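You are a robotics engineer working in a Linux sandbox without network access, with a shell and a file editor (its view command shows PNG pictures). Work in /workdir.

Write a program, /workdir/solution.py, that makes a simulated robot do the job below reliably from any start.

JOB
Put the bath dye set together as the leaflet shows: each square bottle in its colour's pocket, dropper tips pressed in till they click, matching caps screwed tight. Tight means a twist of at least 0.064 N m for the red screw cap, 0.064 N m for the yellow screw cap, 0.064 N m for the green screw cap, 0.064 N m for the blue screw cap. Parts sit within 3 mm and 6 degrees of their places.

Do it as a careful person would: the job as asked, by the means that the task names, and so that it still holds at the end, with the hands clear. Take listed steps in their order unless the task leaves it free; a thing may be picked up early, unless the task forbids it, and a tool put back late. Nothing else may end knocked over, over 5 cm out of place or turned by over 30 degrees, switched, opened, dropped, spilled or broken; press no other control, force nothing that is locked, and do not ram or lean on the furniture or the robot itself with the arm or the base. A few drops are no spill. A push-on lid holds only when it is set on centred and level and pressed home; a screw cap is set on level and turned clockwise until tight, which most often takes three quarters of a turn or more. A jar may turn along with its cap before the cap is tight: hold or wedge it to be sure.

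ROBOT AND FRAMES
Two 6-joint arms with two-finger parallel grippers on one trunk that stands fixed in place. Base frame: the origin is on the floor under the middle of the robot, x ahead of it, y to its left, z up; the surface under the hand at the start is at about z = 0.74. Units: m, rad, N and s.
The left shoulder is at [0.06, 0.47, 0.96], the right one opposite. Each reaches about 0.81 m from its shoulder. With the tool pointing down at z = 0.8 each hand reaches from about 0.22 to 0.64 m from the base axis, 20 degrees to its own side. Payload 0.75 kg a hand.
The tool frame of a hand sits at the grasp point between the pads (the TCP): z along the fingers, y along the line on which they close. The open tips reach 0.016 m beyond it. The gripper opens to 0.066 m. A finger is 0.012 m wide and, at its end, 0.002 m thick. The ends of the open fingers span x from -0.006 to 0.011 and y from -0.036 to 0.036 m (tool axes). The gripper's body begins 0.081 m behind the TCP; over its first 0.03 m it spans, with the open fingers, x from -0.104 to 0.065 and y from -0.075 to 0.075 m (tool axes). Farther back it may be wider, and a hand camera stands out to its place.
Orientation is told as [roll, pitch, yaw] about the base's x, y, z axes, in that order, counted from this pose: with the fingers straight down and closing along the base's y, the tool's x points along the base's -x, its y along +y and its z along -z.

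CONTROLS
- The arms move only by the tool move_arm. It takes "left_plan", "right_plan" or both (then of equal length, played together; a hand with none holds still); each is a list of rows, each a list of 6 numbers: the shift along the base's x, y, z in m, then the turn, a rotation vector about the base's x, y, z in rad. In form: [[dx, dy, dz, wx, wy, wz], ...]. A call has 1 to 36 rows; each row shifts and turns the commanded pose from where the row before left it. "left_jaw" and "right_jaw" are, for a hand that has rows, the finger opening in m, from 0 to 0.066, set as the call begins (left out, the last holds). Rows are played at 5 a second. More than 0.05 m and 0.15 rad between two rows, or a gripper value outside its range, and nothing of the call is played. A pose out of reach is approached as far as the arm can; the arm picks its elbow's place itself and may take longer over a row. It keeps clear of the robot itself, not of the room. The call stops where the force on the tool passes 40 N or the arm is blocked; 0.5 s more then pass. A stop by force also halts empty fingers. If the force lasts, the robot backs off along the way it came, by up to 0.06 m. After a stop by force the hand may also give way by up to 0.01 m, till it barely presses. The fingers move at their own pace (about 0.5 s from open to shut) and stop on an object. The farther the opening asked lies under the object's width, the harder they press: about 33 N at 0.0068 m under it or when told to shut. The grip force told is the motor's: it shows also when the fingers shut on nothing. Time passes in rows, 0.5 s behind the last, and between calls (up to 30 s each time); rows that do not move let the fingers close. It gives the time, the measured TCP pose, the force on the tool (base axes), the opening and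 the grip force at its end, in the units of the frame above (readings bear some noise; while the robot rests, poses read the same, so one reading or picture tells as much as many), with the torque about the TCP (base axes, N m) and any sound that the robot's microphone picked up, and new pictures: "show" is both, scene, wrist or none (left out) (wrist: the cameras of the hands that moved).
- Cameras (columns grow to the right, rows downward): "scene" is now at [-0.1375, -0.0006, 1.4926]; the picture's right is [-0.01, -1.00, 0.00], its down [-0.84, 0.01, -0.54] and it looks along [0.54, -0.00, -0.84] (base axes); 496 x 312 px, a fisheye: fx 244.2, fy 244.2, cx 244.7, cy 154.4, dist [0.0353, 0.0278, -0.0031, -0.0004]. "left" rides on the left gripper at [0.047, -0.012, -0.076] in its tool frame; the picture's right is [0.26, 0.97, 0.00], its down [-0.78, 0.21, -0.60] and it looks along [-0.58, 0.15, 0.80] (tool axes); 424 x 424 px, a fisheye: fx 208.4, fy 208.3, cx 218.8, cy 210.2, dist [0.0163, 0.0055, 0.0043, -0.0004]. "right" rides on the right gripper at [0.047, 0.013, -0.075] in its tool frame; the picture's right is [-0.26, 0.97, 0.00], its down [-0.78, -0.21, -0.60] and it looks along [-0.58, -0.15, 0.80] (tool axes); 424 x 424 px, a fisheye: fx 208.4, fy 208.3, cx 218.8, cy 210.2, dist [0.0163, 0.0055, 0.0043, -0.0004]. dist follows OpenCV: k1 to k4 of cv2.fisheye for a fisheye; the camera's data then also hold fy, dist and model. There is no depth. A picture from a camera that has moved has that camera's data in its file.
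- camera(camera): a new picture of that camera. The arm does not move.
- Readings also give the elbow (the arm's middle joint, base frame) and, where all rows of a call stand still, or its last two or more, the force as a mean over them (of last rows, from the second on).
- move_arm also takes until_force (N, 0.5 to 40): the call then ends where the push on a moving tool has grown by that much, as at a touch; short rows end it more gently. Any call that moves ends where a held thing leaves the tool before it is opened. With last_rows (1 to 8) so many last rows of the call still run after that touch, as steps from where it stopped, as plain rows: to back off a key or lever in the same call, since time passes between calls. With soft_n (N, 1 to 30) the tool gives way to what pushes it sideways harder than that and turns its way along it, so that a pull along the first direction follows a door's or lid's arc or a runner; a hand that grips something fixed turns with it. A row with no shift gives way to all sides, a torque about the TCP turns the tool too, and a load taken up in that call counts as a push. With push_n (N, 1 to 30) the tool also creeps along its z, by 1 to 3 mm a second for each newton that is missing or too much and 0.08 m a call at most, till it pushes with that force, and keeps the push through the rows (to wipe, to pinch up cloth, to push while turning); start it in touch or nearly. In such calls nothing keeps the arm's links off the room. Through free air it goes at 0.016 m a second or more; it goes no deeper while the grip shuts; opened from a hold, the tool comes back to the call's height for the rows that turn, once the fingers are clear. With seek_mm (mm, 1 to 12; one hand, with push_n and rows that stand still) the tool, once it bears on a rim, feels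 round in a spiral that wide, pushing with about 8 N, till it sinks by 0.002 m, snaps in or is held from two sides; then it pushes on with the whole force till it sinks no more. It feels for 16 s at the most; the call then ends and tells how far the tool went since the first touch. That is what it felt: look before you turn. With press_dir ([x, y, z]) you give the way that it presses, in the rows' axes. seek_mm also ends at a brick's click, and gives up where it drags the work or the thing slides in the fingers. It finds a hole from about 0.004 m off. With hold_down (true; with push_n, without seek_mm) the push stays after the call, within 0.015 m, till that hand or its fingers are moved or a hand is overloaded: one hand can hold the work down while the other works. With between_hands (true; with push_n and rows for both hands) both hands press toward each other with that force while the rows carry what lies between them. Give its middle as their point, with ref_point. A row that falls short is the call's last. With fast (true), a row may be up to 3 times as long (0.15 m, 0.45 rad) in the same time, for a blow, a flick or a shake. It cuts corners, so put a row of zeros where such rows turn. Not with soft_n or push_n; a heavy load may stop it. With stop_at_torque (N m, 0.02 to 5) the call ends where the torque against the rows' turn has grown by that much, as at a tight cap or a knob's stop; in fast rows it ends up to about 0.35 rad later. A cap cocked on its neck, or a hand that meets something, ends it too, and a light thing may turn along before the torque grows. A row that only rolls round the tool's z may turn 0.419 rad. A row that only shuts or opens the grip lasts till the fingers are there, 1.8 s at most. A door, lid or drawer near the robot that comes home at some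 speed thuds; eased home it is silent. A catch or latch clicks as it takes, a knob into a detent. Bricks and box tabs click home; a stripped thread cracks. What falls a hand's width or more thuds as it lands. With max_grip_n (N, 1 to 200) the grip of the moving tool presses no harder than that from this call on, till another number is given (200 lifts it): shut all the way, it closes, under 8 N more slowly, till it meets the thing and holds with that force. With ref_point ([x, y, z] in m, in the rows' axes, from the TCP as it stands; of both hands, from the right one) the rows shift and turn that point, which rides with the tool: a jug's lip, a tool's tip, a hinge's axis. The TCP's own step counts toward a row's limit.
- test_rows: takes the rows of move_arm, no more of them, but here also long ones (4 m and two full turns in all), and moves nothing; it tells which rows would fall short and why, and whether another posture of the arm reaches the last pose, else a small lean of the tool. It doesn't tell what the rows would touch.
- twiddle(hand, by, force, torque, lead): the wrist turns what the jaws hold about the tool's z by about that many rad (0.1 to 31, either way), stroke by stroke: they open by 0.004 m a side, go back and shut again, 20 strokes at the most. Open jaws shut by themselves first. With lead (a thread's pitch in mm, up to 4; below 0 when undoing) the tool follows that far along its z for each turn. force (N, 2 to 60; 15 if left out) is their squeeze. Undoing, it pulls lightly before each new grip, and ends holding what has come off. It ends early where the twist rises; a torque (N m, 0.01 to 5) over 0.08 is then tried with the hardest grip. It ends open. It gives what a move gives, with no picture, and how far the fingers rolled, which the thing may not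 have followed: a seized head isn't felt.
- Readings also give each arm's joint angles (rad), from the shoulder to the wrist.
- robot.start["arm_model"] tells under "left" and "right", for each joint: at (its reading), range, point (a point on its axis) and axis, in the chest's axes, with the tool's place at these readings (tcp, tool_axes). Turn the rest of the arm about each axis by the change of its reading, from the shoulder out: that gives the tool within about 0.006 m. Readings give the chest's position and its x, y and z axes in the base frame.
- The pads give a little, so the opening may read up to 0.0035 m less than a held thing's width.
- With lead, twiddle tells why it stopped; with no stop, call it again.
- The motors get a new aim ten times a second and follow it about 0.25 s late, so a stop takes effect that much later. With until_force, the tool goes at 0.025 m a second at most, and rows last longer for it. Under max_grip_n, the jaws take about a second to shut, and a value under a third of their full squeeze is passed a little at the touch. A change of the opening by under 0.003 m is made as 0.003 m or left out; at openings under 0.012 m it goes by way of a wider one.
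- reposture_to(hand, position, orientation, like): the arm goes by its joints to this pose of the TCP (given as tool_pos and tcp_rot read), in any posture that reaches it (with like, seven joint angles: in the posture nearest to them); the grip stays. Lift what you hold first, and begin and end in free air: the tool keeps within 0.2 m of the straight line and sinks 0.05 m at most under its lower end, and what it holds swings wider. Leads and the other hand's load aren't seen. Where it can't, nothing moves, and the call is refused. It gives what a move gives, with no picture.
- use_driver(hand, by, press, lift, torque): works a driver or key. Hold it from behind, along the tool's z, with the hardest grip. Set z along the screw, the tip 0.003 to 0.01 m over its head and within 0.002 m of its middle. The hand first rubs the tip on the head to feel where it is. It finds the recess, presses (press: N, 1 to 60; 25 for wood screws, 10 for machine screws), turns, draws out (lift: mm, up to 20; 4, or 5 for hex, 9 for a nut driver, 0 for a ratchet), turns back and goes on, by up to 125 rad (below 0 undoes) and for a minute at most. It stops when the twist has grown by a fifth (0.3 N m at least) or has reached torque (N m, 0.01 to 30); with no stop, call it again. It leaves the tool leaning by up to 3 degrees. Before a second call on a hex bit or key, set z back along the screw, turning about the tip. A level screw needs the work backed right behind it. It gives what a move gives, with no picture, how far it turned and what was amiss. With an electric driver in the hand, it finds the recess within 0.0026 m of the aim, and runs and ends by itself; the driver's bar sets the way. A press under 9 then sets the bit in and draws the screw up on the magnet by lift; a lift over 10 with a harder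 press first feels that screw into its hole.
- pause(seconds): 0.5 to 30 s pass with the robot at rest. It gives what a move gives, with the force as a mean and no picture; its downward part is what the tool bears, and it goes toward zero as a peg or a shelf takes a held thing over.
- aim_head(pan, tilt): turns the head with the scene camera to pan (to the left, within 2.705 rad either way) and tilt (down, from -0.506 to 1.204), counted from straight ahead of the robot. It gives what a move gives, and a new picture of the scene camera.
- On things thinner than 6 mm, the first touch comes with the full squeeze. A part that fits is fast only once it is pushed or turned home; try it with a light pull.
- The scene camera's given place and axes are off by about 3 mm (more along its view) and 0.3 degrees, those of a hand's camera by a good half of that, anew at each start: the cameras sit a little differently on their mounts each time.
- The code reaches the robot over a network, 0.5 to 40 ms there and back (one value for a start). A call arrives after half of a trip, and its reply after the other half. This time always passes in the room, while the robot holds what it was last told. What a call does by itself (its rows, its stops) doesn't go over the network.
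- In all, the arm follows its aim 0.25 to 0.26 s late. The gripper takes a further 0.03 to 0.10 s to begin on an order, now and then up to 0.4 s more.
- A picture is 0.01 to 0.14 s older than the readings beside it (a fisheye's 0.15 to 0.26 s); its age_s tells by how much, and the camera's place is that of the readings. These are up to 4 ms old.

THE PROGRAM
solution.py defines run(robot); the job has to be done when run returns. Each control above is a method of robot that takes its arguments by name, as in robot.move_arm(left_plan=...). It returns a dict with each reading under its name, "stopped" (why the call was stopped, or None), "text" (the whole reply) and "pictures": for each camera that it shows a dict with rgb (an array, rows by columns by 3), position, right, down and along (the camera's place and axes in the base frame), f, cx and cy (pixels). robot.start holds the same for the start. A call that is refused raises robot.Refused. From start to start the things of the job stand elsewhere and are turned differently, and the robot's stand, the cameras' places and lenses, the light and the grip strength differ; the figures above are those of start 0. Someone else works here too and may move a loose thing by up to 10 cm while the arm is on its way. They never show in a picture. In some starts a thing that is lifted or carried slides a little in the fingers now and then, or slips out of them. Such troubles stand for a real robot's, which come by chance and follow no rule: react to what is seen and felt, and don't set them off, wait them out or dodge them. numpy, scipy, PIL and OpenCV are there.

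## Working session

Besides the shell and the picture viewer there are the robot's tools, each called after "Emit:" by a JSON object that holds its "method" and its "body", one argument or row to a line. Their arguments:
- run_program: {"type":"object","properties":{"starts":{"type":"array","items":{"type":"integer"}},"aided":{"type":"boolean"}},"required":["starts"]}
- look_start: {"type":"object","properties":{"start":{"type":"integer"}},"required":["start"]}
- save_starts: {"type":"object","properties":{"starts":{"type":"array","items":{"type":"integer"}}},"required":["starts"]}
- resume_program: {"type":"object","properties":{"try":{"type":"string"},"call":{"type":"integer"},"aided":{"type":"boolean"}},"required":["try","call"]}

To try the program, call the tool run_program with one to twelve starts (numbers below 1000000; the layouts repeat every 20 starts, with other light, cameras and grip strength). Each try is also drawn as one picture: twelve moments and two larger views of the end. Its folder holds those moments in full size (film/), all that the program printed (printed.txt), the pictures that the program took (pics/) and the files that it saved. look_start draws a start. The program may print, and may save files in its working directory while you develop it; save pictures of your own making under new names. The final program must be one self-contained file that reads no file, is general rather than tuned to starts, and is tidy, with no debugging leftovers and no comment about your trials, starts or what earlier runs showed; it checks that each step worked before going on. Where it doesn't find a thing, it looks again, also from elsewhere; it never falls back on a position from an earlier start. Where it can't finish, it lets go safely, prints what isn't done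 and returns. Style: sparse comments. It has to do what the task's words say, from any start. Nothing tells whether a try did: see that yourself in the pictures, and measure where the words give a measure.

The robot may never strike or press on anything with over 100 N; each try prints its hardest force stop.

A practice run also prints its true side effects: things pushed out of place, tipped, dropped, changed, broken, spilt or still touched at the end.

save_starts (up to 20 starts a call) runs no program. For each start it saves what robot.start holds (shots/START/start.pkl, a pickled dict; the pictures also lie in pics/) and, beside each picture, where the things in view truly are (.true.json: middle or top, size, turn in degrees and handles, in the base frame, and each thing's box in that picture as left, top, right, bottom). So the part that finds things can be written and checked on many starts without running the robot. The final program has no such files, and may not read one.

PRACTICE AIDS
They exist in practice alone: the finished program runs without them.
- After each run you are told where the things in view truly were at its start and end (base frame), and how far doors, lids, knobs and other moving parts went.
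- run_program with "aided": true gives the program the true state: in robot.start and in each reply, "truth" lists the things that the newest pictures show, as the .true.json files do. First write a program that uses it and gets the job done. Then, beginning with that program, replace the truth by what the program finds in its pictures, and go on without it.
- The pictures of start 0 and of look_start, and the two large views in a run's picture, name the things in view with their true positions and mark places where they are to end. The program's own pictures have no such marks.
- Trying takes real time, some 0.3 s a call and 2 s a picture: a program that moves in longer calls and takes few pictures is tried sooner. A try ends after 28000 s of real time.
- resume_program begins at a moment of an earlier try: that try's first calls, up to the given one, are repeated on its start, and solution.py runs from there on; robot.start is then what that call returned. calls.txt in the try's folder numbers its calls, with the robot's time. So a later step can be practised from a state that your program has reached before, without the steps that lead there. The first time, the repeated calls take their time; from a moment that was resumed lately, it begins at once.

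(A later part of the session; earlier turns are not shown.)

```bash
cd /workdir && cat src/f_workplace.py tools/xdev.py tools/m1.py tools/mk.sh tools/mkr.sh tools/dev.py
```

```text
CRUISE = 0.9
REACH = 0.578
HEAD_AIMS = ((0.15, 0.95), (-0.3, 0.95), (0.55, 0.95), (0.15, 0.7))
STUDY = ((0.15, 0.0), (0.12, 0.5), (0.12, -0.7), (0.095, 0.0), (0.13, 0.25), (0.11, -0.35), (0.14, -0.15))


class Workplace:
    """The arms, and what they know of the things round them."""

    def __init__(self, robot):
        self.robot = robot
        self.arms = [Arm(robot, "left"), Arm(robot, "right")]
        self.parts = [sort(colour) for sort in (Bottle, Tip, Cap) for colour in COLOURS]
        self.fitted, self.tight, self.off_centre = [], [], np.zeros((4, 3))
        self.head = self.scene = self.stand = self.first_stand = self.leaflet = None

    def socket(self, part, height, yaw=0.0):
        return self.stand @ Pose(pocket_centre(part.pocket) + self.off_centre[part.pocket] + height * UP, yawed(yaw))

    def standing(self):
        """The parts whose places are known, with their poses."""
        loads = [arm.load for arm in self.arms]
        return [(part, self.socket(part, part.seat) if part in self.fitted else part.pose)
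                for part in self.parts if part not in loads and (part in self.fitted or part.pose)]

    def clearance(self, arm, poses, gap, target=None):
        """The least room between the gripper, at any of the poses, and the things round it, but for the target."""
        points = np.vstack([pose(gripper_points(gap)) for pose in poses])
        room = [self.leaflet.clearance(points)] if self.leaflet else [1.0]
        if arm.load and self.leaflet:
            room.append(self.leaflet.clearance(np.vstack([(pose @ arm.held)(arm.load.hull()) for pose in poses])))
        low = points[points[:, 2] < 0.87]
        if len(low) and self.stand:
            room.append(stand_clearance(self.stand, low) + 0.004)
            room += [part_clearance(part, pose, low) + 0.004 for part, pose in self.standing()
                     if target is None or norm((pose.p - target)[:2]) > 0.012]
        return min(room)

    def roomiest(self, arm, choices, gap, target=None):
        """Of several choices, each a list of poses, the first that is in reach and has room enough, else the roomiest."""
        best, most = None, 0.0
        for poses in choices:
            if any(arm.posture(pose) is None for pose in poses):
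                continue
            room, last = self.clearance(arm, poses, gap, target), poses[-1]
            if room > most and (last.p[0] > 0.29 or last.p[2] > 0.83 or arm.admits(last)):
                best, most = poses, room
                if room > 0.012:
                    break
        return best

    def travel(self, arm, goal, jaw=None):
        """Rises, crosses over to the goal by the roomiest way, and comes down to it."""
        here, gap, best = arm.pose, max(arm.gap, jaw or 0), (-1.0, None)
        way = here.to(goal)
        if norm(way[:2]) < 0.06 and norm(way[3:]) < 0.25 and not arm.load and here.p[2] > goal.p[2] - 0.01:
            return arm.move(goal, jaw=jaw)
        for height, back in ((CRUISE, 0), (CRUISE, 0.01), (CRUISE + 0.05, 0), (CRUISE + 0.05, 0.06)):
            ends = [arm.drawn_in(pose.raised(max(0, height - pose.p[2]))) for pose in (here, goal)]
            drawn_back = [Pose(np.r_[min(here.p[0], goal.p[0]) - back, end.p[1:]], end.R) for end in ends if back]
            route = arm.route([ends[0], *drawn_back, ends[1], goal])
            room = self.clearance(arm, [pose for pose in route if pose.p[2] > CRUISE - 0.01], gap)
            if room > best[0] + 0.002:
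                best = (room, route)
            if room > 0.01:
                break
        arm.follow(best[1], jaw=jaw)

    def park(self, arm):
        rest = hand((0.22, 0.4 * arm.sign, 0.98))
        if not arm.in_step:
            if arm.pose.p[2] < 0.95:
                arm.move(arm.drawn_in(arm.pose.raised(0.95 - arm.pose.p[2])))
            arm.reposture(rest)
        elif norm(arm.pose.to(rest)) > 0.05:
            self.travel(arm, rest)

    def make_way(self, arm):
        for other in self.arms:
            if other is not arm:
                self.park(other)

    def survey_scene(self):
        """Finds the stand and the leaflet with the head's camera; tells whether the stand has moved."""
        for arm in self.arms:
            self.park(arm)
        for aim in HEAD_AIMS:
            if aim != self.head:
                self.robot.aim_head(pan=aim[0], tilt=aim[1])
                self.robot.pause(seconds=0.5)
                self.head = aim
            view = View(self.robot.camera(camera="scene")["pictures"]["scene"])
            stand = find_stand(view)
            if stand:
                moved = not self.scene or norm(stand.to(self.scene.stand) * [1, 1, 1, 0, 0, 0.1]) > 0.004
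                self.scene, view.stand, self.stand = view, stand, stand
                self.leaflet = self.leaflet or Leaflet(view, stand)
                return moved
        raise Setback("the stand is nowhere to be seen")

    def viewpoint(self, arm, target, distance, yaw):
        """A pose from which the camera sees target beyond the fingertips; the tool leans as far as it must to get there."""
        axis = np.cross(arm.outward(target), UP)
        choices = []
        for lean in np.arange(0, 0.8, 0.1):
            for spin in (0, -0.3, 0.3, -0.6):
                R = turn(lean * axis) @ yawed(yaw + spin) @ DOWNWARD
                pose = Pose(target - R @ [0.032, 0, distance], R)
                choices.append([pose, pose.moved(0.005 * arm.outward(target))])
        best = self.roomiest(arm, choices, OPEN)
        return best and best[0]

    def calibrate(self, arm):
        """Looks at the stand from several sides to learn the arm's true poses; tells whether that came out well."""
        self.make_way(arm)
        stand, views, sightings = self.scene.stand, [], []
        facing = wrap(yaw_of(stand.R) + np.pi / 2, np.pi)
        for distance, yaw in STUDY:
            pose = self.viewpoint(arm, stand.p, distance, facing + yaw * arm.sign)
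            if not pose:
                continue
            self.travel(arm, pose, jaw=OPEN)
            view, guess = arm.look(), stand
            views.append(view)
            arm.fit_mount(views)
            if not sightings:
                guess = match_stand(view, stand.p, 0.05, yaw_of(stand.R) + np.radians(np.arange(-9, 10, 3)))[1] or stand
            fit = fit_edges(view, stand_edges, guess, information([0.02] * 3 + [0.1] * 3), (10, 8, 6, 4, 3, 2, 2))
            if fit.share > 0.5 and fit.hits > 120:
                sightings.append((view.q, view.cam.inv() @ fit.pose, fit.info))
                stand, misfit = arm.calibrate(sightings, self.scene.stand)
                if misfit > 6 or len(sightings) == 4:
                    return misfit < 6
        return False


# ---- development hooks
import pickle, time as _time
np.set_printoptions(suppress=True,linewidth=220,precision=2)
VIEWS=[]
def keep(v,tag=''):
    VIEWS.append((tag,v)); return v
def dump(extra=None):
    out=[]
    for tag,v in VIEWS:
        d={k:x for k,x in v.__dict__.items() if k not in ('free','smooth','grain','likeness')}; d['rgb']=v.rgb.astype(np.uint8)
        for k in list(d):
            if isinstance(d[k],Pose): d[k]=('pose',d[k].p,d[k].R)
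        out.append((tag,d))
    pickle.dump((out,extra),open('views.pkl','wb'))
class Spy:
    def __init__(s,robot): s._r=robot; s.start=robot.start; s.Refused=robot.Refused; s.truth=robot.start.get('truth'); s.n=0; s.t=0; s.pics=0
    def __getattr__(s,name):
        f=getattr(s._r,name)
        def call(**k):
            r=f(**k); s.n+=1; s.t=r.get('time_s',s.t)
            if r.get('pictures'): s.pics+=1; s.truth=r.get('truth')
            ex=[ln for ln in r.get('text','').split('\n') if any(w in ln for w in ('heard','reach','stopped','short'))]
            if ex and name!='test_rows': print(f'[{s.n} {s.t:.1f}]',name,'TEXT',*ex)
            return r
        return call
SPY=None
def log(*a): print(f'[{SPY.n} {SPY.t:.1f}]',*a)
def P3(P): return f'{P.p*1e3} yaw {np.degrees(yaw_of(P.R)):.1f}'
import inspect
def caller(k=2): return inspect.stack(0)[k].function
_look=Arm.look
def look(self):
    v=_look(self); v.truth=SPY.truth; v.side=self.side; v.call=SPY.n; v.load=self.load and self.load.name; v.held=self.held
    keep(v,caller()); return v
Arm.look=look
_fit=fit_edges
def fit_edges(view,model,prior,known,*a,**k):
    f=_fit(view,model,prior,known,*a,**k); d=prior.to(f.pose)
    log(f'   v{len(VIEWS)-1} fit {caller()} {f.hits}/{f.seen} at {f.pose.p*1e3} moved {d[:3]*1e3} {np.degrees(d[3:])}')
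    view.__dict__.setdefault('fits',[]).append((getattr(getattr(model,'__self__',None),'name','stand' if caller()!='fit_mount' else 'mount'),f.pose.p,f.pose.R,prior.p,prior.R))
    return f
_match=match_stand
def match_stand(view,*a,**k):
    r=_match(view,*a,**k); log('   match',round(r[0],2),r[1] and P3(r[1]))
    if view.tool is None: view.truth=SPY.truth; keep(view,'scene')
    return r
_cal=Arm.calibrate
def cal(self,s,st):
    r=_cal(self,s,st); log(self.side,'offsets',np.degrees(self.offsets),'stand',P3(r[0]),'misfit %.1f'%r[1]); return r
Arm.calibrate=cal
def st(a,goal=None):
    s=f"{a.side} p {a.pose.p*1e3}"
    if goal is not None: m=goal.to(a.pose); s+=f" err {m[:3]*1e3} {np.degrees(m[3:])}"
    return s+f" F {a.reply[a.side+'_force']} Mz {a.twist} gap {a.gap*1e3:.1f} g {a.reply[a.side+'_grasp_force']}"
def wrapm(cls,name,after=None,before=None):
    f=getattr(cls,name)
    def g(self,*a,**k):
        if before: before(self,*a,**k)
        r=f(self,*a,**k)
        if after: after(self,r,*a,**k)
        return r
    g.__name__=name; setattr(cls,name,g)
def truths(*names):
    return '; '.join(f"{t['name']} {t['centre']} y{t['yaw']:.0f} t{t['tilt']}" for t in (SPY.truth or []) if any(n in t['name'] for n in names))
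def tname(part): return {'bottle':part.colour+' stock','cap':part.colour+' screw'}.get(part.sort,'dropper')
JOB=None
def snapshot(tag):
    import copy
    S={'arms':[{k:v for k,v in a.__dict__.items() if k not in('robot','reply','load')} for a in JOB.arms],'loads':[a.load and JOB.parts.index(a.load) for a in JOB.arms],
       'job':{k:v for k,v in JOB.__dict__.items() if k not in('robot','arms')},'start':START0}
    import io
    class Pk(pickle.Pickler):
        def reducer_override(s,o):
            if isinstance(o,(Pose,View,Chain,Part,Leaflet)): return (dict,(),None,None,iter([('__cls',type(o).__name__)]+[(k,v) for k,v in o.__dict__.items() if k not in('smooth','grain','likeness','truth','fits')]))
            return NotImplemented
    with open(f'snap_{SPY.n}.pkl','wb') as f: Pk(f).dump(S)
    log('SNAP',tag)
def unsnap(path,robot):
    memo={}
    def re(o):
        if id(o) in memo: return memo[id(o)]
        if isinstance(o,dict) and '__cls' in o:
            c=globals()[o['__cls']]; x=c.__new__(c); memo[id(o)]=x; x.__dict__.update({k:re(v) for k,v in o.items() if k!='__cls'}); return x
        if isinstance(o,dict): return {k:re(v) for k,v in o.items()}
        if isinstance(o,list): return [re(v) for v in o]
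        return o
    S=pickle.load(open(path,'rb')); global START0; START0=S['start']; now=robot.start; robot.start={**now,**START0}
    S=re(S); job=Job(robot); job.__dict__.update(S['job'])
    for a,d,l in zip(job.arms,S['arms'],S['loads']):
        a.__dict__.update(d); a.load=None if l is None else job.parts[l]; a.take(now)
    return job
START0=None
wrapm(Arm,'settle',after=lambda a,r,g,*x,**k:log('   settled',st(a,g)))
wrapm(Arm,'lower',after=lambda a,r,g,*x,**k:log('   lowered left %.1f'%(r*1e3),st(a,g)))
wrapm(Arm,'shut',after=lambda a,r,*x,**k:log('   shut',st(a)))
wrapm(Arm,'open',after=lambda a,r,*x,**k:log('   open',st(a)))
wrapm(Arm,'bear',after=lambda a,r,poses,push=0,**k:log('      bear',push,st(a,poses[-1]),'q5 %.2f lag %.1f strain %.3f'%(a.q[5],a.sign*1e3*(a.q[5]-a.aim_q[5]),a.strain)))
wrapm(Arm,'admits',after=lambda a,r,g:r or log('   not admitted',P3(g)))
wrapm(Job,'advance',before=lambda j,p:snapshot(p.name))
for n_ in('pick','place','put_down'): wrapm(Job,n_,before=lambda j,a,p,n_=n_:log('==',n_,a.side,p.name,p.pose and P3(p.pose)))
wrapm(Job,'pull_stand',before=lambda j,s:log('== pull',s*1e3),after=lambda j,r,s:log('   pulled',P3(j.stand),truths('stand')))
wrapm(Job,'screw',before=lambda j,a,c,h:log('== screw'))
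wrapm(Job,'screw',after=lambda j,r,a,c,h:log('   screwed',c.turned))
wrapm(Job,'tighten',after=lambda j,r,a,c,h:log('   tightened',truths(tname(c))))
wrapm(Job,'sight',after=lambda j,r,a,p,*x:log('      in tool',a.pose.inv()(p.pose.p)*1e3,truths(tname(p)) if not x else ''))
wrapm(Job,'sight_load',after=lambda j,r,v,a:log('      held',a.held.p*1e3,np.degrees(turn_of(a.held.R@DOWNWARD)),'|',truths(tname(a.load)) if a.load.sort!='dropper tip' else [(t['centre'],t['tilt']) for t in SPY.truth or [] if 'dropper' in t['name'] and norm(np.array(t['centre'])-a.pose.p)<0.04]))
wrapm(Job,'note',after=lambda j,r,*x:log('   noted',[(p.name[:22],np.round(p.pose.p[:2]*1e3).tolist()) for p in j.parts if p.pose and p not in j.fitted]))
_scan=scan
def scan(view,part,centre,half):
    r=_scan(view,part,centre,half); log('      scan',part.sort,part.colour,half,[(round(s,2),np.round(p.p[:2]*1e3).tolist()) for s,p in r[:6]]); return r
class Abort(BaseException): pass
GUARD={'setbacks':3,'time':1500,'n':0,'t0':None}
def guard(j):
    GUARD['n']+=1
    if GUARD['n']>GUARD['setbacks']: raise Abort('too many setbacks')
wrapm(Job,'recover',before=guard)
_send=Arm.send
GOAL=[None]
def send(self,*a,**k):
    GUARD['t0']=GUARD['t0'] or SPY.t
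    if SPY.t-GUARD['t0']>GUARD['time']: raise Abort('too long')
    r=_send(self,*a,**k)
    if GOAL[0] is not None:
        foot=self.held(self.load.bottom*UP); log('      step foot err',(self.pose(foot)-GOAL[0](foot))*1e3,np.degrees(GOAL[0].to(self.pose)[3:]),'F',self.reply[self.side+'_force'],'q-aim',(self.q-self.aim_q)*1e3)
    return r
Arm.send=send
_lower=Arm.lower
def lower(self,goal,force):
    GOAL[0]=goal; foot=self.held(self.load.bottom*UP); log('      start foot err',(self.pose(foot)-goal(foot))*1e3,'sag',self.slack[:,0]*1e3,'play',self.slack[:,1]*1e3)
    try: return _lower(self,goal,force)
    finally: GOAL[0]=None
Arm.lower=lower
wrapm(Job,'sight_socket',after=lambda j,r,a,d:log('      off centre',j.off_centre[a.load.pocket,:2]*1e3))
def begin(robot,snap=None):
    global SPY,JOB,START0
    SPY=robot=Spy(robot)
    if snap:
        import glob
        JOB=unsnap(glob.glob(f'/workdir/runs/{snap[0]}*/snap_{snap[1]}.pkl')[0],robot); Job.prepare=lambda s:None; SPY.n=snap[1]
    else:
        START0={k:robot.start[k] for k in ('arm_model','chest position','chest axes','pictures')}
        JOB=Job(robot)
    return JOB
def run(robot):
    job=begin(robot)
    try: job.assemble()
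    except Abort as e: log('ABORT',e)
    finally: dump(); log('END pictures',SPY.pics)
#!/bin/bash
cd /workdir; cat src/[a-y]_*.py tools/xdev.py $1 > solution.py; python3 -m py_compile solution.py
#!/bin/bash
# mkr.sh RUN CALL : build for a resume
cat > /workdir/tools/m2.py <<EOT
def run(robot):
    job=begin(robot,snap=('$1',$2))
    try: job.assemble()
    except Abort as e: log('ABORT',e)
    finally: dump(); log('END pictures',SPY.pics)
EOT
/workdir/tools/mk.sh tools/m2.py
import sys,glob,json,pickle,time,os
exec(''.join(open(f).read() for f in sorted(glob.glob('/workdir/src/[a-y]_*.py'))))
np.set_printoptions(suppress=True,linewidth=220,precision=2)
def start(s): return pickle.load(open(f'/workdir/shots/{s}/start.pkl','rb'))
def things(s):
    T={}
    for c in ['scene','left','right']:
        for t in json.load(open(f'/workdir/shots/{s}/pics/000_{c}.true.json'))['things']: T[(t['name'],tuple(t['centre']))]=t
    return list(T.values())
def named(T,n): return [t for t in T if t['name']==n]
def show(name,ims,cols=3):
    ims=[np.clip(i,0,255).astype(np.uint8) for i in ims]
    H=max(i.shape[0] for i in ims);W=max(i.shape[1] for i in ims)
    ims=[np.pad(i,((0,H-i.shape[0]),(0,W-i.shape[1]),(0,0))) for i in ims]
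    while len(ims)%cols: ims.append(ims[0]*0)
    cv2.imwrite(f'/workdir/view/{name}.png',np.vstack([np.hstack(ims[i:i+cols]) for i in range(0,len(ims),cols)])[...,::-1])
def crop(view,P,half=60,sc=4,marks=(),text=''):
    c=np.round(view.project(P)).astype(int) if len(P)==3 else np.array(P)
    M=np.array([[-sc,0,(half+c[0])*sc],[0,-sc,(half+c[1])*sc]],float)
    im=np.clip(cv2.warpAffine(view.rgb,M,(2*half*sc,2*half*sc),flags=cv2.INTER_CUBIC),0,255).astype(np.uint8)
    for pts,col in marks:
        for q in (pts if pts.shape[1]==2 else view.project(pts))@M[:,:2].T+M[:,2]: cv2.circle(im,(int(round(q[0]*8)),int(round(q[1]*8))),8,col,-1,cv2.LINE_AA,3)
    cv2.putText(im,text,(4,14),0,0.45,(255,255,0),1)
    return im
def load_views(run):
    out,extra=pickle.load(open(glob.glob(f'/workdir/runs/{run}*/views.pkl')[0],'rb')); V=[]
    for tag,d in out:
        v=View.__new__(View); v.__dict__.update({k:(Pose(x[1],x[2]) if isinstance(x,tuple) and len(x)==3 and x[0]=='pose' else x) for k,x in d.items()})
        v.rgb=v.rgb.astype(np.float32); v.free=np.ones(v.rgb.shape[:2],np.float32); v.tag=tag; V.append(v)
    return V,extra
def side(view,xy,z0,z1,half=0.022,px=0.00008,text=''):
    d=unit(np.r_[xy-view.cam.p[:2],0]); r=np.cross(d,UP)
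    u,z=np.meshgrid(np.arange(-half,half,px),np.arange(z1,z0,-px))
    P=np.r_[xy,0]+u[...,None]*r+z[...,None]*UP
    q=view.project(P).astype(np.float32); im=np.clip(cv2.remap(view.rgb,q[...,0],q[...,1],cv2.INTER_CUBIC),0,255).astype(np.uint8)
    for k in range(int(np.ceil(z0*200)),int(z1*200)+1):
        y=int(round((z1-k/200)/px)); cv2.putText(im,str(k*5),(2,y+4),0,0.4,(0,255,0),1)
        for j in range(-int(half*200),int(half*200)+1): cv2.circle(im,(int(round((j/200+half)/px)),y),1 if j else 2,(0,255,0),-1)
    cv2.putText(im,text,(60,14),0,0.5,(255,255,0),1)
    return im
```

```bash
cd /workdir && cat src/g_job.py
```

```text
NUDGES = [(0, 0), (0, 0), (0.0015, 0), (-0.0015, 0)]
THREAD, ROLL_STEP = 4 * np.pi, 0.125


class Job(Workplace):
    def reaches(self, arm, part):
        return arm.distance(self.socket(part, 0).p) < REACH

    def hide_stand(self, view, whole=False, but=None):
        """Masks the parts in the stand, and if asked the stand too."""
        for part in self.fitted:
            if part is not but:
                view.hide(self.socket(part, part.seat)(part.hull()))
        if whole:
            for k in range(4):
                view.hide(self.stand(pocket_centre(k) + box((-0.037, 0.037), (-0.05, 0.035), (-0.034, 0), 0.04)))

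    def note(self, view, wanted, centre, half):
        """Enters the places of the loose parts that the view shows, as far as they are needed next."""
        self.hide_stand(view, whole=True)
        sorts = (Tip, Cap) if isinstance(wanted, Tip) else type(wanted)
        tips = None
        for part in self.parts:
            if part.pose or part in self.fitted or not isinstance(part, sorts):
                continue
            level = np.r_[centre[:2], TABLE + 0.004 - part.bottom]
            if isinstance(part, Tip):
                found = tips = scan(view, part, level, half) if tips is None else tips
            else:
                found = scan(view, part, level, half)
            for score, pose in found:
                taken = any(norm((pose.p - other.p)[:2]) < 0.018 for _, other in self.standing())
                near = min(arm.distance(pose.p) for arm in self.arms) < REACH + 0.02
                if score > part.sure and near and not taken and self.leaflet.clearance(pose.p[None]) > 0:
                    part.pose = pose
                    break

    def search(self, part):
        """Looks over the table with the hands' cameras till the part is seen."""
        side = 1 if isinstance(part, Bottle) else -1
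        first = part.last_seen if part.last_seen is not None else self.first_stand.p + (-0.07, 0.31 * side, 0)
        spots = sorted(box((0.27, 0.51), (-0.6, 0.6), (0, 0), 0.15)[::2], key=lambda spot: norm((spot - first)[:2]))
        for spot in [first] + spots:
            arm = min(self.arms, key=lambda arm: arm.distance(spot))
            spot = np.array([max(spot[0], 0.24), spot[1], TABLE + part.top / 2])
            pose = self.viewpoint(arm, spot, 0.17, 0.0)
            if pose:
                self.make_way(arm)
                self.travel(arm, pose, jaw=OPEN)
                self.note(arm.look(), part, spot, 0.18)
                if part.pose:
                    return
        raise Unfinished(f"the {part.name} is nowhere to be seen")

    def sight(self, arm, part, known=None):
        """Refines the part's pose from a new picture; gives what is known of it then."""
        view = arm.look()
        found = scan(view, part, part.pose.p, 0.018 if known is None else 0.005)
        if found and found[0][0] > (0.45 if known is None else 0.3):
            start = found[0][1]
            spin = wrap(yaw_of(start.R) - yaw_of(part.pose.R), np.pi / 2) if isinstance(part, Bottle) else 0.0
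            start.R = yawed(yaw_of(part.pose.R) + spin)
            prior, known = (start, information([0.004, 0.004, 0.003, 0.01, 0.01, 0.1])) if known is None else \
                (part.pose, loosened(known, [0.0008] * 3 + [0.004] * 3))
            fit = fit_edges(view, part.edges, prior, known, (3, 2, 2), floor=3, start=start)
            if fit.share > 0.4:
                part.pose, part.last_seen = fit.pose, fit.pose.p
                return fit.known
        part.pose, part.last_seen = None, part.pose.p
        self.note(view, part, part.last_seen, 0.14)
        raise Setback(f"the {part.name} is not where it was")

    def grip_choices(self, arm, part):
        """On the trays, small parts are taken with the gripper's long bracket turned away from the tall things behind."""
        if isinstance(part, Bottle):
            yaws = wrap(yaw_of(part.pose.R), np.pi / 2) + np.pi / 2 * np.array([0, -1, 1, 2])
        elif part.pose.p[0] + 0.055 < self.stand.p[0] and abs(part.pose.p[1]) < 0.1:
            yaws = [0, np.pi, -0.4, 0.4, -1.57, 1.57]
        else:
            yaws = [np.pi, 3.0, 2.8, -3.0, -2.8, 0, 2.4, -2.4, 1.57, -1.57]
        for x, z, width in part.grips:
            for yaw in yaws:
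                grip = hand(part.pose.p, yaw) @ Pose((-x, 0, -z))
                grip.width = width
                yield [grip.raised(part.top + FINGER_END + 0.008 - z), grip]

    def pick(self, arm, part):
        self.make_way(arm)
        if arm.gap > part.opening + 0.003:
            arm.open(part.opening)
        choice = self.roomiest(arm, self.grip_choices(arm, part), part.opening, part.pose.p)
        if not choice:
            raise Unfinished(f"the {part.name} can't be got at")
        hover, grip = choice
        part.pose = Pose(part.pose.p, grip.R @ DOWNWARD)
        wanted, rise = grip.inv() @ part.pose, hover.p[2] - grip.p[2]

        def over(height):
            return Pose(part.pose.p + height * UP, yawed(yaw_of(part.pose.R))) @ wanted.inv()

        above = [[over(rise + 0.025) @ Pose((-shift, 0, 0))] for shift in (0.044, 0.03, 0.015, 0)]
        self.travel(arm, (self.roomiest(arm, above, part.opening) or [hover])[0], jaw=part.opening)
        known = self.sight(arm, part)
        arm.move(over(rise), step=0.015)
        arm.settle(over(rise), 0.0025)
        self.sight(arm, part, known)
        arm.move(over(rise), over(0.004), step=0.008)
        arm.settle(over(0), 0.0008, 4)
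        x, _, z = arm.pose.inv()(part.pose.p)
        arm.width = grip.width
        arm.shut()
        if not arm.grips():
            raise Setback(f"the fingers missed the {part.name}")
        arm.load, arm.held = part, Pose((x, 0, z), DOWNWARD)
        arm.move(arm.pose.raised(0.025), step=0.008)

    def sight_load(self, view, arm):
        """Measures how the load lies in the fingers, and masks it."""
        part = arm.load
        if not arm.grips():
            raise Setback(f"the {part.name} has slipped")
        prior = view.tool @ arm.held
        edges = part.edges(prior.inv()(view.cam.p))
        shifts = box((-0.002, 0.002), (-0.001, 0.001), (-0.004, 0.014), 0.0006)
        score = agreement(view, edges, prior, shifts @ view.tool.R.T) - 12 * np.linalg.norm(shifts * [2, 2, 1], axis=1)
        slid = view.tool @ arm.held.moved(shifts[np.argmax(score)])
        known = information([0.0007, 0.0005, 0.002, 0.004, 0.01, 0.006])
        fit = max((fit_edges(view, part.edges, prior, known, (2, 2, 1.5), floor=3, start=start) for start in (prior, slid)),
                  key=lambda fit: fit.hits)
        if fit.share > 0.55:
            arm.held = view.tool.inv() @ fit.pose
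        view.hide(fit.pose(part.hull()))

    def sight_stand(self, view, doubt):
        """Finds the stand within doubt of where it was; if it isn't there, looks for it from the head."""
        self.hide_stand(view)
        shifts = level_grid((0, 0, 0), (doubt, doubt), 0.001).reshape(-1, 3)
        edges = stand_edges(self.stand.inv()(view.cam.p))
        start = self.stand.moved(shifts[np.argmax(agreement(view, edges[::2], self.stand, shifts))])
        known = information([doubt, doubt, 0.003, 0.012, 0.012, 0.03])
        fit = fit_edges(view, stand_edges, self.stand, known, (5, 4, 3, 2, 2), start=start)
        if fit.share < 0.5 or fit.hits < 60:
            self.survey_scene()
            raise Setback("the stand is not where it was")
        self.stand = fit.pose

    def sight_socket(self, arm, doubt):
        """Measures the load, the stand and, for a tip or cap, how its bottle sits in the pocket."""
        view, bottle = arm.look(), self.parts[arm.load.pocket]
        self.sight_load(view, arm)
        past_load = view.free.copy()
        self.sight_stand(view, doubt)
        if bottle is not arm.load:
            view.free = past_load
            self.hide_stand(view, but=bottle)
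            centred = self.stand @ Pose(pocket_centre(bottle.pocket) + bottle.seat * UP)
            fit = fit_edges(view, bottle.edges, centred, information([8e-4, 8e-4, 3e-4, 0.003, 0.003, 0.02]), (2, 2, 1.5), floor=3)
            if fit.share > 0.45 and fit.hits > 40:
                self.off_centre[bottle.pocket, :2] = np.clip(centred.inv()(fit.pose.p)[:2], -0.0012, 0.0012)

    def let_go(self, arm, opening):
        arm.relax()
        arm.load = None
        arm.open(opening)

    def free_spots(self):
        """Bare places on the table before the stand that both hands reach, the best first."""
        grid = level_grid((0.33, 0, TABLE), (0.15, 0.18), 0.003)
        room = 0.003 * cv2.distanceTransform(bare_table(self.scene, grid).astype(np.uint8), cv2.DIST_L2, 5)
        spots = [(min(r, 0.045) - 0.03 * p[0] - 0.03 * abs(p[1]), p) for r, p in zip(room.ravel(), grid.reshape(-1, 3))
                 if r > 0.018 and 0.235 < p[0] < self.stand.p[0] - 0.055 and max(arm.distance(p) for arm in self.arms) < REACH - 0.01
                 and all(norm((p - pose.p)[:2]) > 0.05 for _, pose in self.standing())]
        kept = []
        for _, spot in sorted(spots, key=lambda item: -item[0]):
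            if all(norm(spot - other) > 0.02 for other in kept):
                kept.append(spot)
        return kept

    def put_down(self, arm, part):
        """Stands the part where the other hand can take it."""
        self.make_way(arm)
        downs = (Pose(spot - part.bottom * UP, yawed(yaw)) @ arm.held.inv() for spot in self.free_spots() for yaw in (0, np.pi, -0.4, 0.4))
        choice = self.roomiest(arm, ([down.raised(0.03), down] for down in downs), part.opening)
        if not choice:
            raise Unfinished(f"there is no room to pass the {part.name} on")
        place = choice[1] @ arm.held
        self.travel(arm, choice[0])
        view = arm.look()
        self.sight_load(view, arm)
        if bare_table(view, level_grid((*place.p[:2], TABLE), (0.016, 0.016), 0.002)).mean() < 0.8:
            self.survey_scene()
            raise Setback("something is in the way on the table")
        goal = place @ arm.held.inv()
        arm.move(goal.raised(0.009), step=0.008)
        if arm.lower(goal.raised(-0.008), 3.5) > 0.015 or not arm.grips():
            raise Setback(f"the {part.name} did not come down on the table")
        part.pose = Pose((*(arm.pose @ arm.held).p[:2], place.p[2]), place.R)
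        self.let_go(arm, part.opening)
        arm.move(arm.pose.raised(0.04), step=0.012)

    def place(self, arm, part):
        """Takes the part in the hand to its pocket, or its bottle, and puts it home."""
        self.make_way(arm)
        facing = yaw_of(arm.pose.R @ DOWNWARD)
        yaws = np.arange(4) * np.pi / 2 if isinstance(part, Bottle) else np.arange(16) * np.pi / 8
        yaws = sorted(yaws, key=lambda yaw: abs(np.cos(yaw)) + 0.1 * abs(wrap(yaw + yaw_of(self.stand.R) - facing)))

        def over(height, nudge=(0, 0)):
            return self.socket(part, height, yaw) @ Pose((*nudge, 0)) @ arm.held.inv()

        choices = [[self.socket(part, height, yaw) @ arm.held.inv() for height in (part.clear + 0.006, part.seat)] for yaw in yaws]
        choice = self.roomiest(arm, choices, part.opening - 0.006, self.socket(part, 0).p)
        if not choice:
            raise Unfinished(f"the place of the {part.name} can't be got at")
        yaw = yaws[choices.index(choice)]
        self.travel(arm, arm.drawn_in(over(part.clear + 0.018)))
        self.sight_socket(arm, 0.012)
        arm.move(over(part.clear + 0.008), step=0.008)
        for nudge in NUDGES:
            arm.settle(over(part.entry + 0.009, nudge), 0.0015)
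            self.sight_socket(arm, 0.003)
            arm.settle(over(part.entry + 0.008, nudge), 0.002, 2)
            left = arm.lower(over(part.seat - 0.005, nudge), 6.0 if isinstance(part, Bottle) else 3.5) - 0.005
            if not arm.grips():
                raise Setback(f"the {part.name} has slipped")
            if left < 0.0045 and (not isinstance(part, Tip) or self.press(arm)):
                self.fitted.append(part)
                if isinstance(part, Cap):
                    arm.load, part.turned = None, 0.0
                    return self.tighten(arm, part, arm.held)
                self.let_go(arm, part.opening - 0.005)
                return arm.move(arm.drawn_in(arm.pose.raised(0.04)), step=0.012)
        raise Setback(f"the {part.name} does not go in")

    def press(self, arm):
        """Pushes straight down, harder and harder, till the tip clicks."""
        for force in range(8, 30, 3):
            if "snap" in arm.heard or "click" in arm.heard:
                return True
            arm.bear([arm.pose], force)
        return "snap" in arm.heard or "click" in arm.heard

    def roll_room(self, arm, pose_at, direction, target):
        """How far the wrist can roll from where it is: clockwise for direction 1."""
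        angle = 0.0
        while abs(arm.q[5] - arm.sign * direction * (angle + ROLL_STEP)) < 2.95 and \
                self.clearance(arm, [pose_at(direction * (angle + ROLL_STEP))], 0.04, target) > 0.006:
            angle += ROLL_STEP
        return angle

    def screw(self, arm, cap, held):
        """Turns the cap in strokes, with a grip so light that the pads slip soon after it is tight."""
        top, resisted = self.socket(cap, cap.seat).p, 0

        def pose_at(angle):
            sunk = (cap.seat - cap.tight) * min(1.0, (cap.turned + max(angle, 0)) / THREAD)
            return Pose(top - sunk * UP, yawed(yaw - angle)) @ held.inv()

        while cap.turned < 1.5 * THREAD:
            arm.shut(13)
            if not arm.grips():
                raise Setback(f"the fingers missed the {cap.name}")
            yaw, gap, angle = yaw_of((arm.pose @ held).R), arm.gap, 0.0
            room = self.roll_room(arm, pose_at, 1, top)
            while angle < room:
                count = 2 if resisted or cap.turned + angle > THREAD - 1.4 else 6
                angles = [a for a in angle + ROLL_STEP * np.arange(1, count + 1) if a <= room]
                arm.bear([pose_at(a) for a in angles], 1.0 if cap.turned + angle < 1.4 else 0.0)
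                angle = angles[-1]
                if arm.strain > 0.11 or arm.gap < gap - 0.0015:
                    resisted += 1
                    break
                resisted = resisted if angle < 0.5 else 0
            cap.turned += angle
            self.let_go(arm, 0.04)
            if resisted == 2:
                return
            yaw, held = yaw_of((arm.pose @ held).R), cap.regrip
            back = min(self.roll_room(arm, pose_at, -1, top), max(0.75, THREAD + 1.5 - cap.turned))
            arm.bear([pose_at(-a) for a in np.arange(0, back + 0.01, ROLL_STEP)])
            arm.settle(pose_at(-back), 0.001, 3)
            arm.relax()
        raise Setback(f"the {cap.name} does not get tight")

    def tighten(self, arm, cap, held):
        arm.width = cap.grips[0][2]
        self.screw(arm, cap, held)
        arm.move(arm.drawn_in(arm.pose.raised(0.05)), step=0.012)
        view = arm.look()
        self.sight_stand(view, 0.004)
        view.free = past_fingers(view)
        home = self.socket(cap, cap.tight)
        fit = fit_edges(view, cap.edges, home, information([5e-4, 5e-4, 0.004, 0.01, 0.01, 0.01]), (4, 3, 2, 2), floor=3)
        self.tight.append(cap)

    def stand_shift(self):
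        """The least shift of the stand over bare table that brings all its pockets into reach."""
        pockets = self.stand([pocket_centre(k) for k in range(4)])
        if all(min(arm.distance(p) for arm in self.arms) < REACH for p in pockets):
            return None
        self.hide_stand(self.scene, whole=True)
        outline = self.stand(box((-0.134, 0.134), (-0.046, 0.046), (-0.034, -0.034), 0.006))
        for shift in sorted(box((-0.2, 0), (-0.08, 0.08), (0, 0), 0.004)[::2], key=norm):
            if all(min(arm.distance(p + shift) for arm in self.arms) < REACH - 0.007 for p in pockets) and \
                    bare_table(self.scene, outline + shift).mean() > 0.995 and self.leaflet.clearance(outline + shift) > 0.004:
                return shift
        raise Unfinished("the stand can't be brought into reach")

    def pull_stand(self, shift):
        """Draws the stand nearer by the wall between two empty pockets."""
        full = {part.pocket for part in self.fitted}
        walls = [(pocket_centre(k) + pocket_centre(k + 1)) / 2 for k in (1, 0, 2) if not full & {k, k + 1}]
        yaw = yaw_of(self.stand.R)
        facing = wrap(yaw + np.pi / 2, np.pi) - yaw

        def tool(height):
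            return self.stand @ Pose(wall + height * UP, yawed(facing) @ turn([0, -lean, 0]) @ DOWNWARD) @ Pose((-0.0034, 0, -FINGER_END))

        for wall, lean, arm in itertools.product(walls, np.arange(0, 0.75, 0.1), self.arms):
            if all(arm.posture(tool(height).moved(0.006 * arm.outward(tool(0).p))) is not None for height in (0.04, -0.016)):
                break
        else:
            raise Unfinished("the stand can't be taken hold of")
        self.make_way(arm)
        self.travel(arm, tool(0.04), jaw=0.045)
        self.sight_stand(arm.look(), 0.012)
        arm.move(tool(0.008), step=0.008)
        self.sight_stand(arm.look(), 0.004)
        arm.settle(tool(0.006), 0.001)
        arm.move(tool(-0.014), step=0.005)
        arm.width = 0.0275
        arm.shut()
        if arm.grips():
            arm.move(arm.pose.moved(shift + 0.003 * unit(shift) + 0.001 * UP), step=0.005)
        self.let_go(arm, 0.042)
        arm.move(arm.pose.raised(0.04), step=0.01)
        self.survey_scene()

    def advance(self, part):
        arm = next((arm for arm in self.arms if arm.load is part), None)
        if not arm:
            shift = self.stand_shift()
            if shift is not None:
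                return self.pull_stand(shift)
            if not part.pose:
                self.search(part)
            arm = min(self.arms, key=lambda arm: (arm.distance(part.pose.p) > REACH, not self.reaches(arm, part), arm.distance(part.pose.p)))
            self.pick(arm, part)
        arm.heard = ""
        if self.reaches(arm, part):
            self.place(arm, part)
        else:
            self.put_down(arm, part)

    def recover(self):
        for arm in self.arms:
            if arm.load and not arm.grips():
                arm.load.pose, arm.load.last_seen, arm.load = None, arm.pose.p, None
            if arm.pose.p[2] < CRUISE - 0.01:
                arm.relax()
                if not arm.load:
                    arm.open(min(OPEN, arm.gap + 0.012))
                arm.move(arm.drawn_in(arm.pose.raised(CRUISE - arm.pose.p[2])), step=0.015)
            if not arm.in_step:
                self.park(arm)

    def prepare(self):
        self.survey_scene()
        self.first_stand = self.stand
        for arm in self.arms:
            for _ in range(4):
                good = self.calibrate(arm)
                if not self.survey_scene() and good:
                    break
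            else:
                raise Unfinished(f"the {arm.side} arm could not be matched with its camera")

    def assemble(self):
        self.prepare()
        for part in self.parts:
            for _ in range(10):
                if part in self.fitted:
                    break
                try:
                    self.advance(part)
                except Setback as setback:
                    print(f"Trying again: {setback}.")
                    self.recover()
            else:
                raise Unfinished(f"the {part.name} could not be fitted")
        for arm in self.arms:
            self.park(arm)
```

```bash
cd /workdir && grep -nE "screwed|tighten|Trying|TEXT|==|SNAP" runs/025_start0/printed.txt | cut -c1-220 | head -120
```

```text
34:[33 61.5] SNAP red bottle
40:[36 68.2] == pick left red bottle [287.4  437.51 744.  ] yaw 10.0
51:[48 89.1] == place left red bottle [287.36 435.67 744.2 ] yaw -79.2
80:[73 113.3] SNAP yellow bottle
81:[73 113.3] == pick left yellow bottle [269.13 568.75 744.  ] yaw 0.0
91:[85 128.9] == place left yellow bottle [267.17 567.12 744.44] yaw -87.4
119:[107 150.4] SNAP green bottle
120:[107 150.4] == pick left green bottle [296.9  371.81 744.  ] yaw 10.0
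130:[120 167.4] == place left green bottle [297.98 370.25 743.72] yaw 11.9
160:[145 191.4] SNAP blue bottle
161:[145 191.4] == pick left blue bottle [278.52 501.98 744.  ] yaw 10.0
171:[157 208.0] == place left blue bottle [277.95 501.49 743.81] yaw 5.2
202:[183 233.9] SNAP dropper tip of the red bottle
209:[187 242.5] == pick right dropper tip of the red bottle [310.62 -61.73 754.8 ] yaw 0.0
220:[201 260.1] == put_down right dropper tip of the red bottle [307.48 -63.06 759.3 ] yaw 0.0
231:[213 272.2] SNAP dropper tip of the red bottle
232:[213 272.2] == pick left dropper tip of the red bottle [258.94  23.86 750.8 ] yaw 0.0
243:[228 292.8] == place left dropper tip of the red bottle [261.93  19.79 753.48] yaw -0.0
271:[246 308.9] move_arm TEXT heard: snap
274:[249 312.4] SNAP dropper tip of the yellow bottle
275:[249 312.4] == pick right dropper tip of the yellow bottle [ 311.74 -118.37  754.8 ] yaw 0.0
285:[262 334.6] == put_down right dropper tip of the yellow bottle [ 311.59 -116.75  759.72] yaw 180.0
297:[275 352.1] SNAP dropper tip of the yellow bottle
298:[275 352.1] == pick left dropper tip of the yellow bottle [258.96  25.32 750.8 ] yaw 0.0
308:[290 372.9] == place left dropper tip of the yellow bottle [262.64  20.84 753.76] yaw -0.0
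335:[308 389.0] move_arm TEXT heard: snap
338:[311 392.5] SNAP dropper tip of the green bottle
339:[311 392.5] == pick right dropper tip of the green bottle [ 314.4  -232.52  754.8 ] yaw 0.0
349:[326 417.0] == put_down right dropper tip of the green bottle [ 317.22 -228.75  760.05] yaw -180.0
362:[340 435.7] SNAP dropper tip of the green bottle
363:[340 435.7] == pick left dropper tip of the green bottle [258.6   25.26 750.8 ] yaw 0.0
373:[354 455.8] == place left dropper tip of the green bottle [261.52  19.24 753.49] yaw 0.0
398:[369 469.1] move_arm TEXT heard: snap
401:[372 472.7] SNAP dropper tip of the blue bottle
402:[372 472.7] == pick right dropper tip of the blue bottle [ 312.83 -174.72  754.8 ] yaw 0.0
412:[390 499.6] == put_down right dropper tip of the blue bottle [ 314.61 -173.57  759.73] yaw -180.0
424:[403 517.4] SNAP dropper tip of the blue bottle
425:[403 517.4] == pick left dropper tip of the blue bottle [259.28  23.81 750.8 ] yaw 0.0
435:[416 536.5] == place left dropper tip of the blue bottle [263.32  18.55 753.85] yaw 0.0
461:[432 550.3] move_arm TEXT heard: snap
464:[435 554.0] SNAP red cap
465:[435 554.0] == pick right red cap [ 247.82 -119.12  744.  ] yaw 0.0
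469:Trying again: the red cap is not where it was.
471:[444 570.0] SNAP red cap
472:[444 570.0] == pick right red cap [275.85 -79.12 744.  ] yaw 0.0
483:[461 589.3] == put_down right red cap [274.46 -77.88 745.81] yaw -22.9
495:[474 602.5] SNAP red cap
496:[474 602.5] == pick left red cap [257.79  25.71 740.  ] yaw 0.0
506:[487 622.2] == place left red cap [261.61  20.96 740.54] yaw 0.0
531:[502 636.7] == screw
572:[554 724.1]    screwed 13.0
574:[557 726.9]    v65 fit tighten 80/155 at [384.31 221.59 813.43] moved [-0.32 -0.05 -0.01] [ 0.17 -0.19 -0.  ]
575:[557 726.9]    tightened red screw cap [0.383, 0.22, 0.833] y-72 t0
576:[557 726.9] SNAP yellow cap
577:[557 726.9] == pick right yellow cap [ 251.41 -238.82  744.  ] yaw 0.0
587:[570 746.5] == put_down right yellow cap [ 254.83 -238.33  745.71] yaw 137.5
597:[581 761.5] SNAP yellow cap
598:[581 761.5] == pick left yellow cap [258.36  24.56 740.  ] yaw 0.0
608:[594 780.8] == place left yellow cap [262.31  20.43 741.24] yaw 0.0
635:[611 796.1] == screw
670:[657 875.2]    screwed 12.75
672:[660 878.0]    v73 fit tighten 94/155 at [386.17 158.99 814.33] moved [0.17 0.45 1.2 ] [-0.39  0.05  0.  ]
673:[660 878.0]    tightened yellow screw cap [0.386, 0.159, 0.833] y133 t0
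674:[660 878.0] SNAP green cap
675:[660 878.0] == pick left green cap [245.76 -58.74 744.  ] yaw 0.0
685:[674 893.5] == place left green cap [249.02 -62.9  744.92] yaw 0.0
712:[691 909.5] == screw
752:[743 996.3]    screwed 12.625
754:[746 999.1]    v78 fit tighten 104/155 at [388.22  96.82 814.05] moved [-0.06  0.61  0.67] [-0.15  0.16  0.  ]
755:[746 999.1]    tightened green screw cap [0.388, 0.097, 0.833] y-81 t0
756:[746 999.1] SNAP blue cap
757:[746 999.1] == pick right blue cap [ 249.23 -180.04  744.  ] yaw 0.0
767:[760 1022.8] == put_down right blue cap [ 251.49 -178.25  745.61] yaw 180.0
777:[771 1038.8] SNAP blue cap
778:[771 1038.8] == pick left blue cap [259.07  24.52 740.  ] yaw 0.0
788:[786 1059.7] == place left blue cap [263.85  20.37 740.23] yaw -0.0
814:[802 1074.4] == screw
849:[848 1154.5]    screwed 12.75
851:[851 1157.3]    v86 fit tighten 88/155 at [390.14  35.   815.93] moved [ 0.05 -0.08  1.93] [ 0.09  0.01 -0.  ]
852:[851 1157.3]    tightened blue screw cap [0.39, 0.035, 0.833] y94 t0
```

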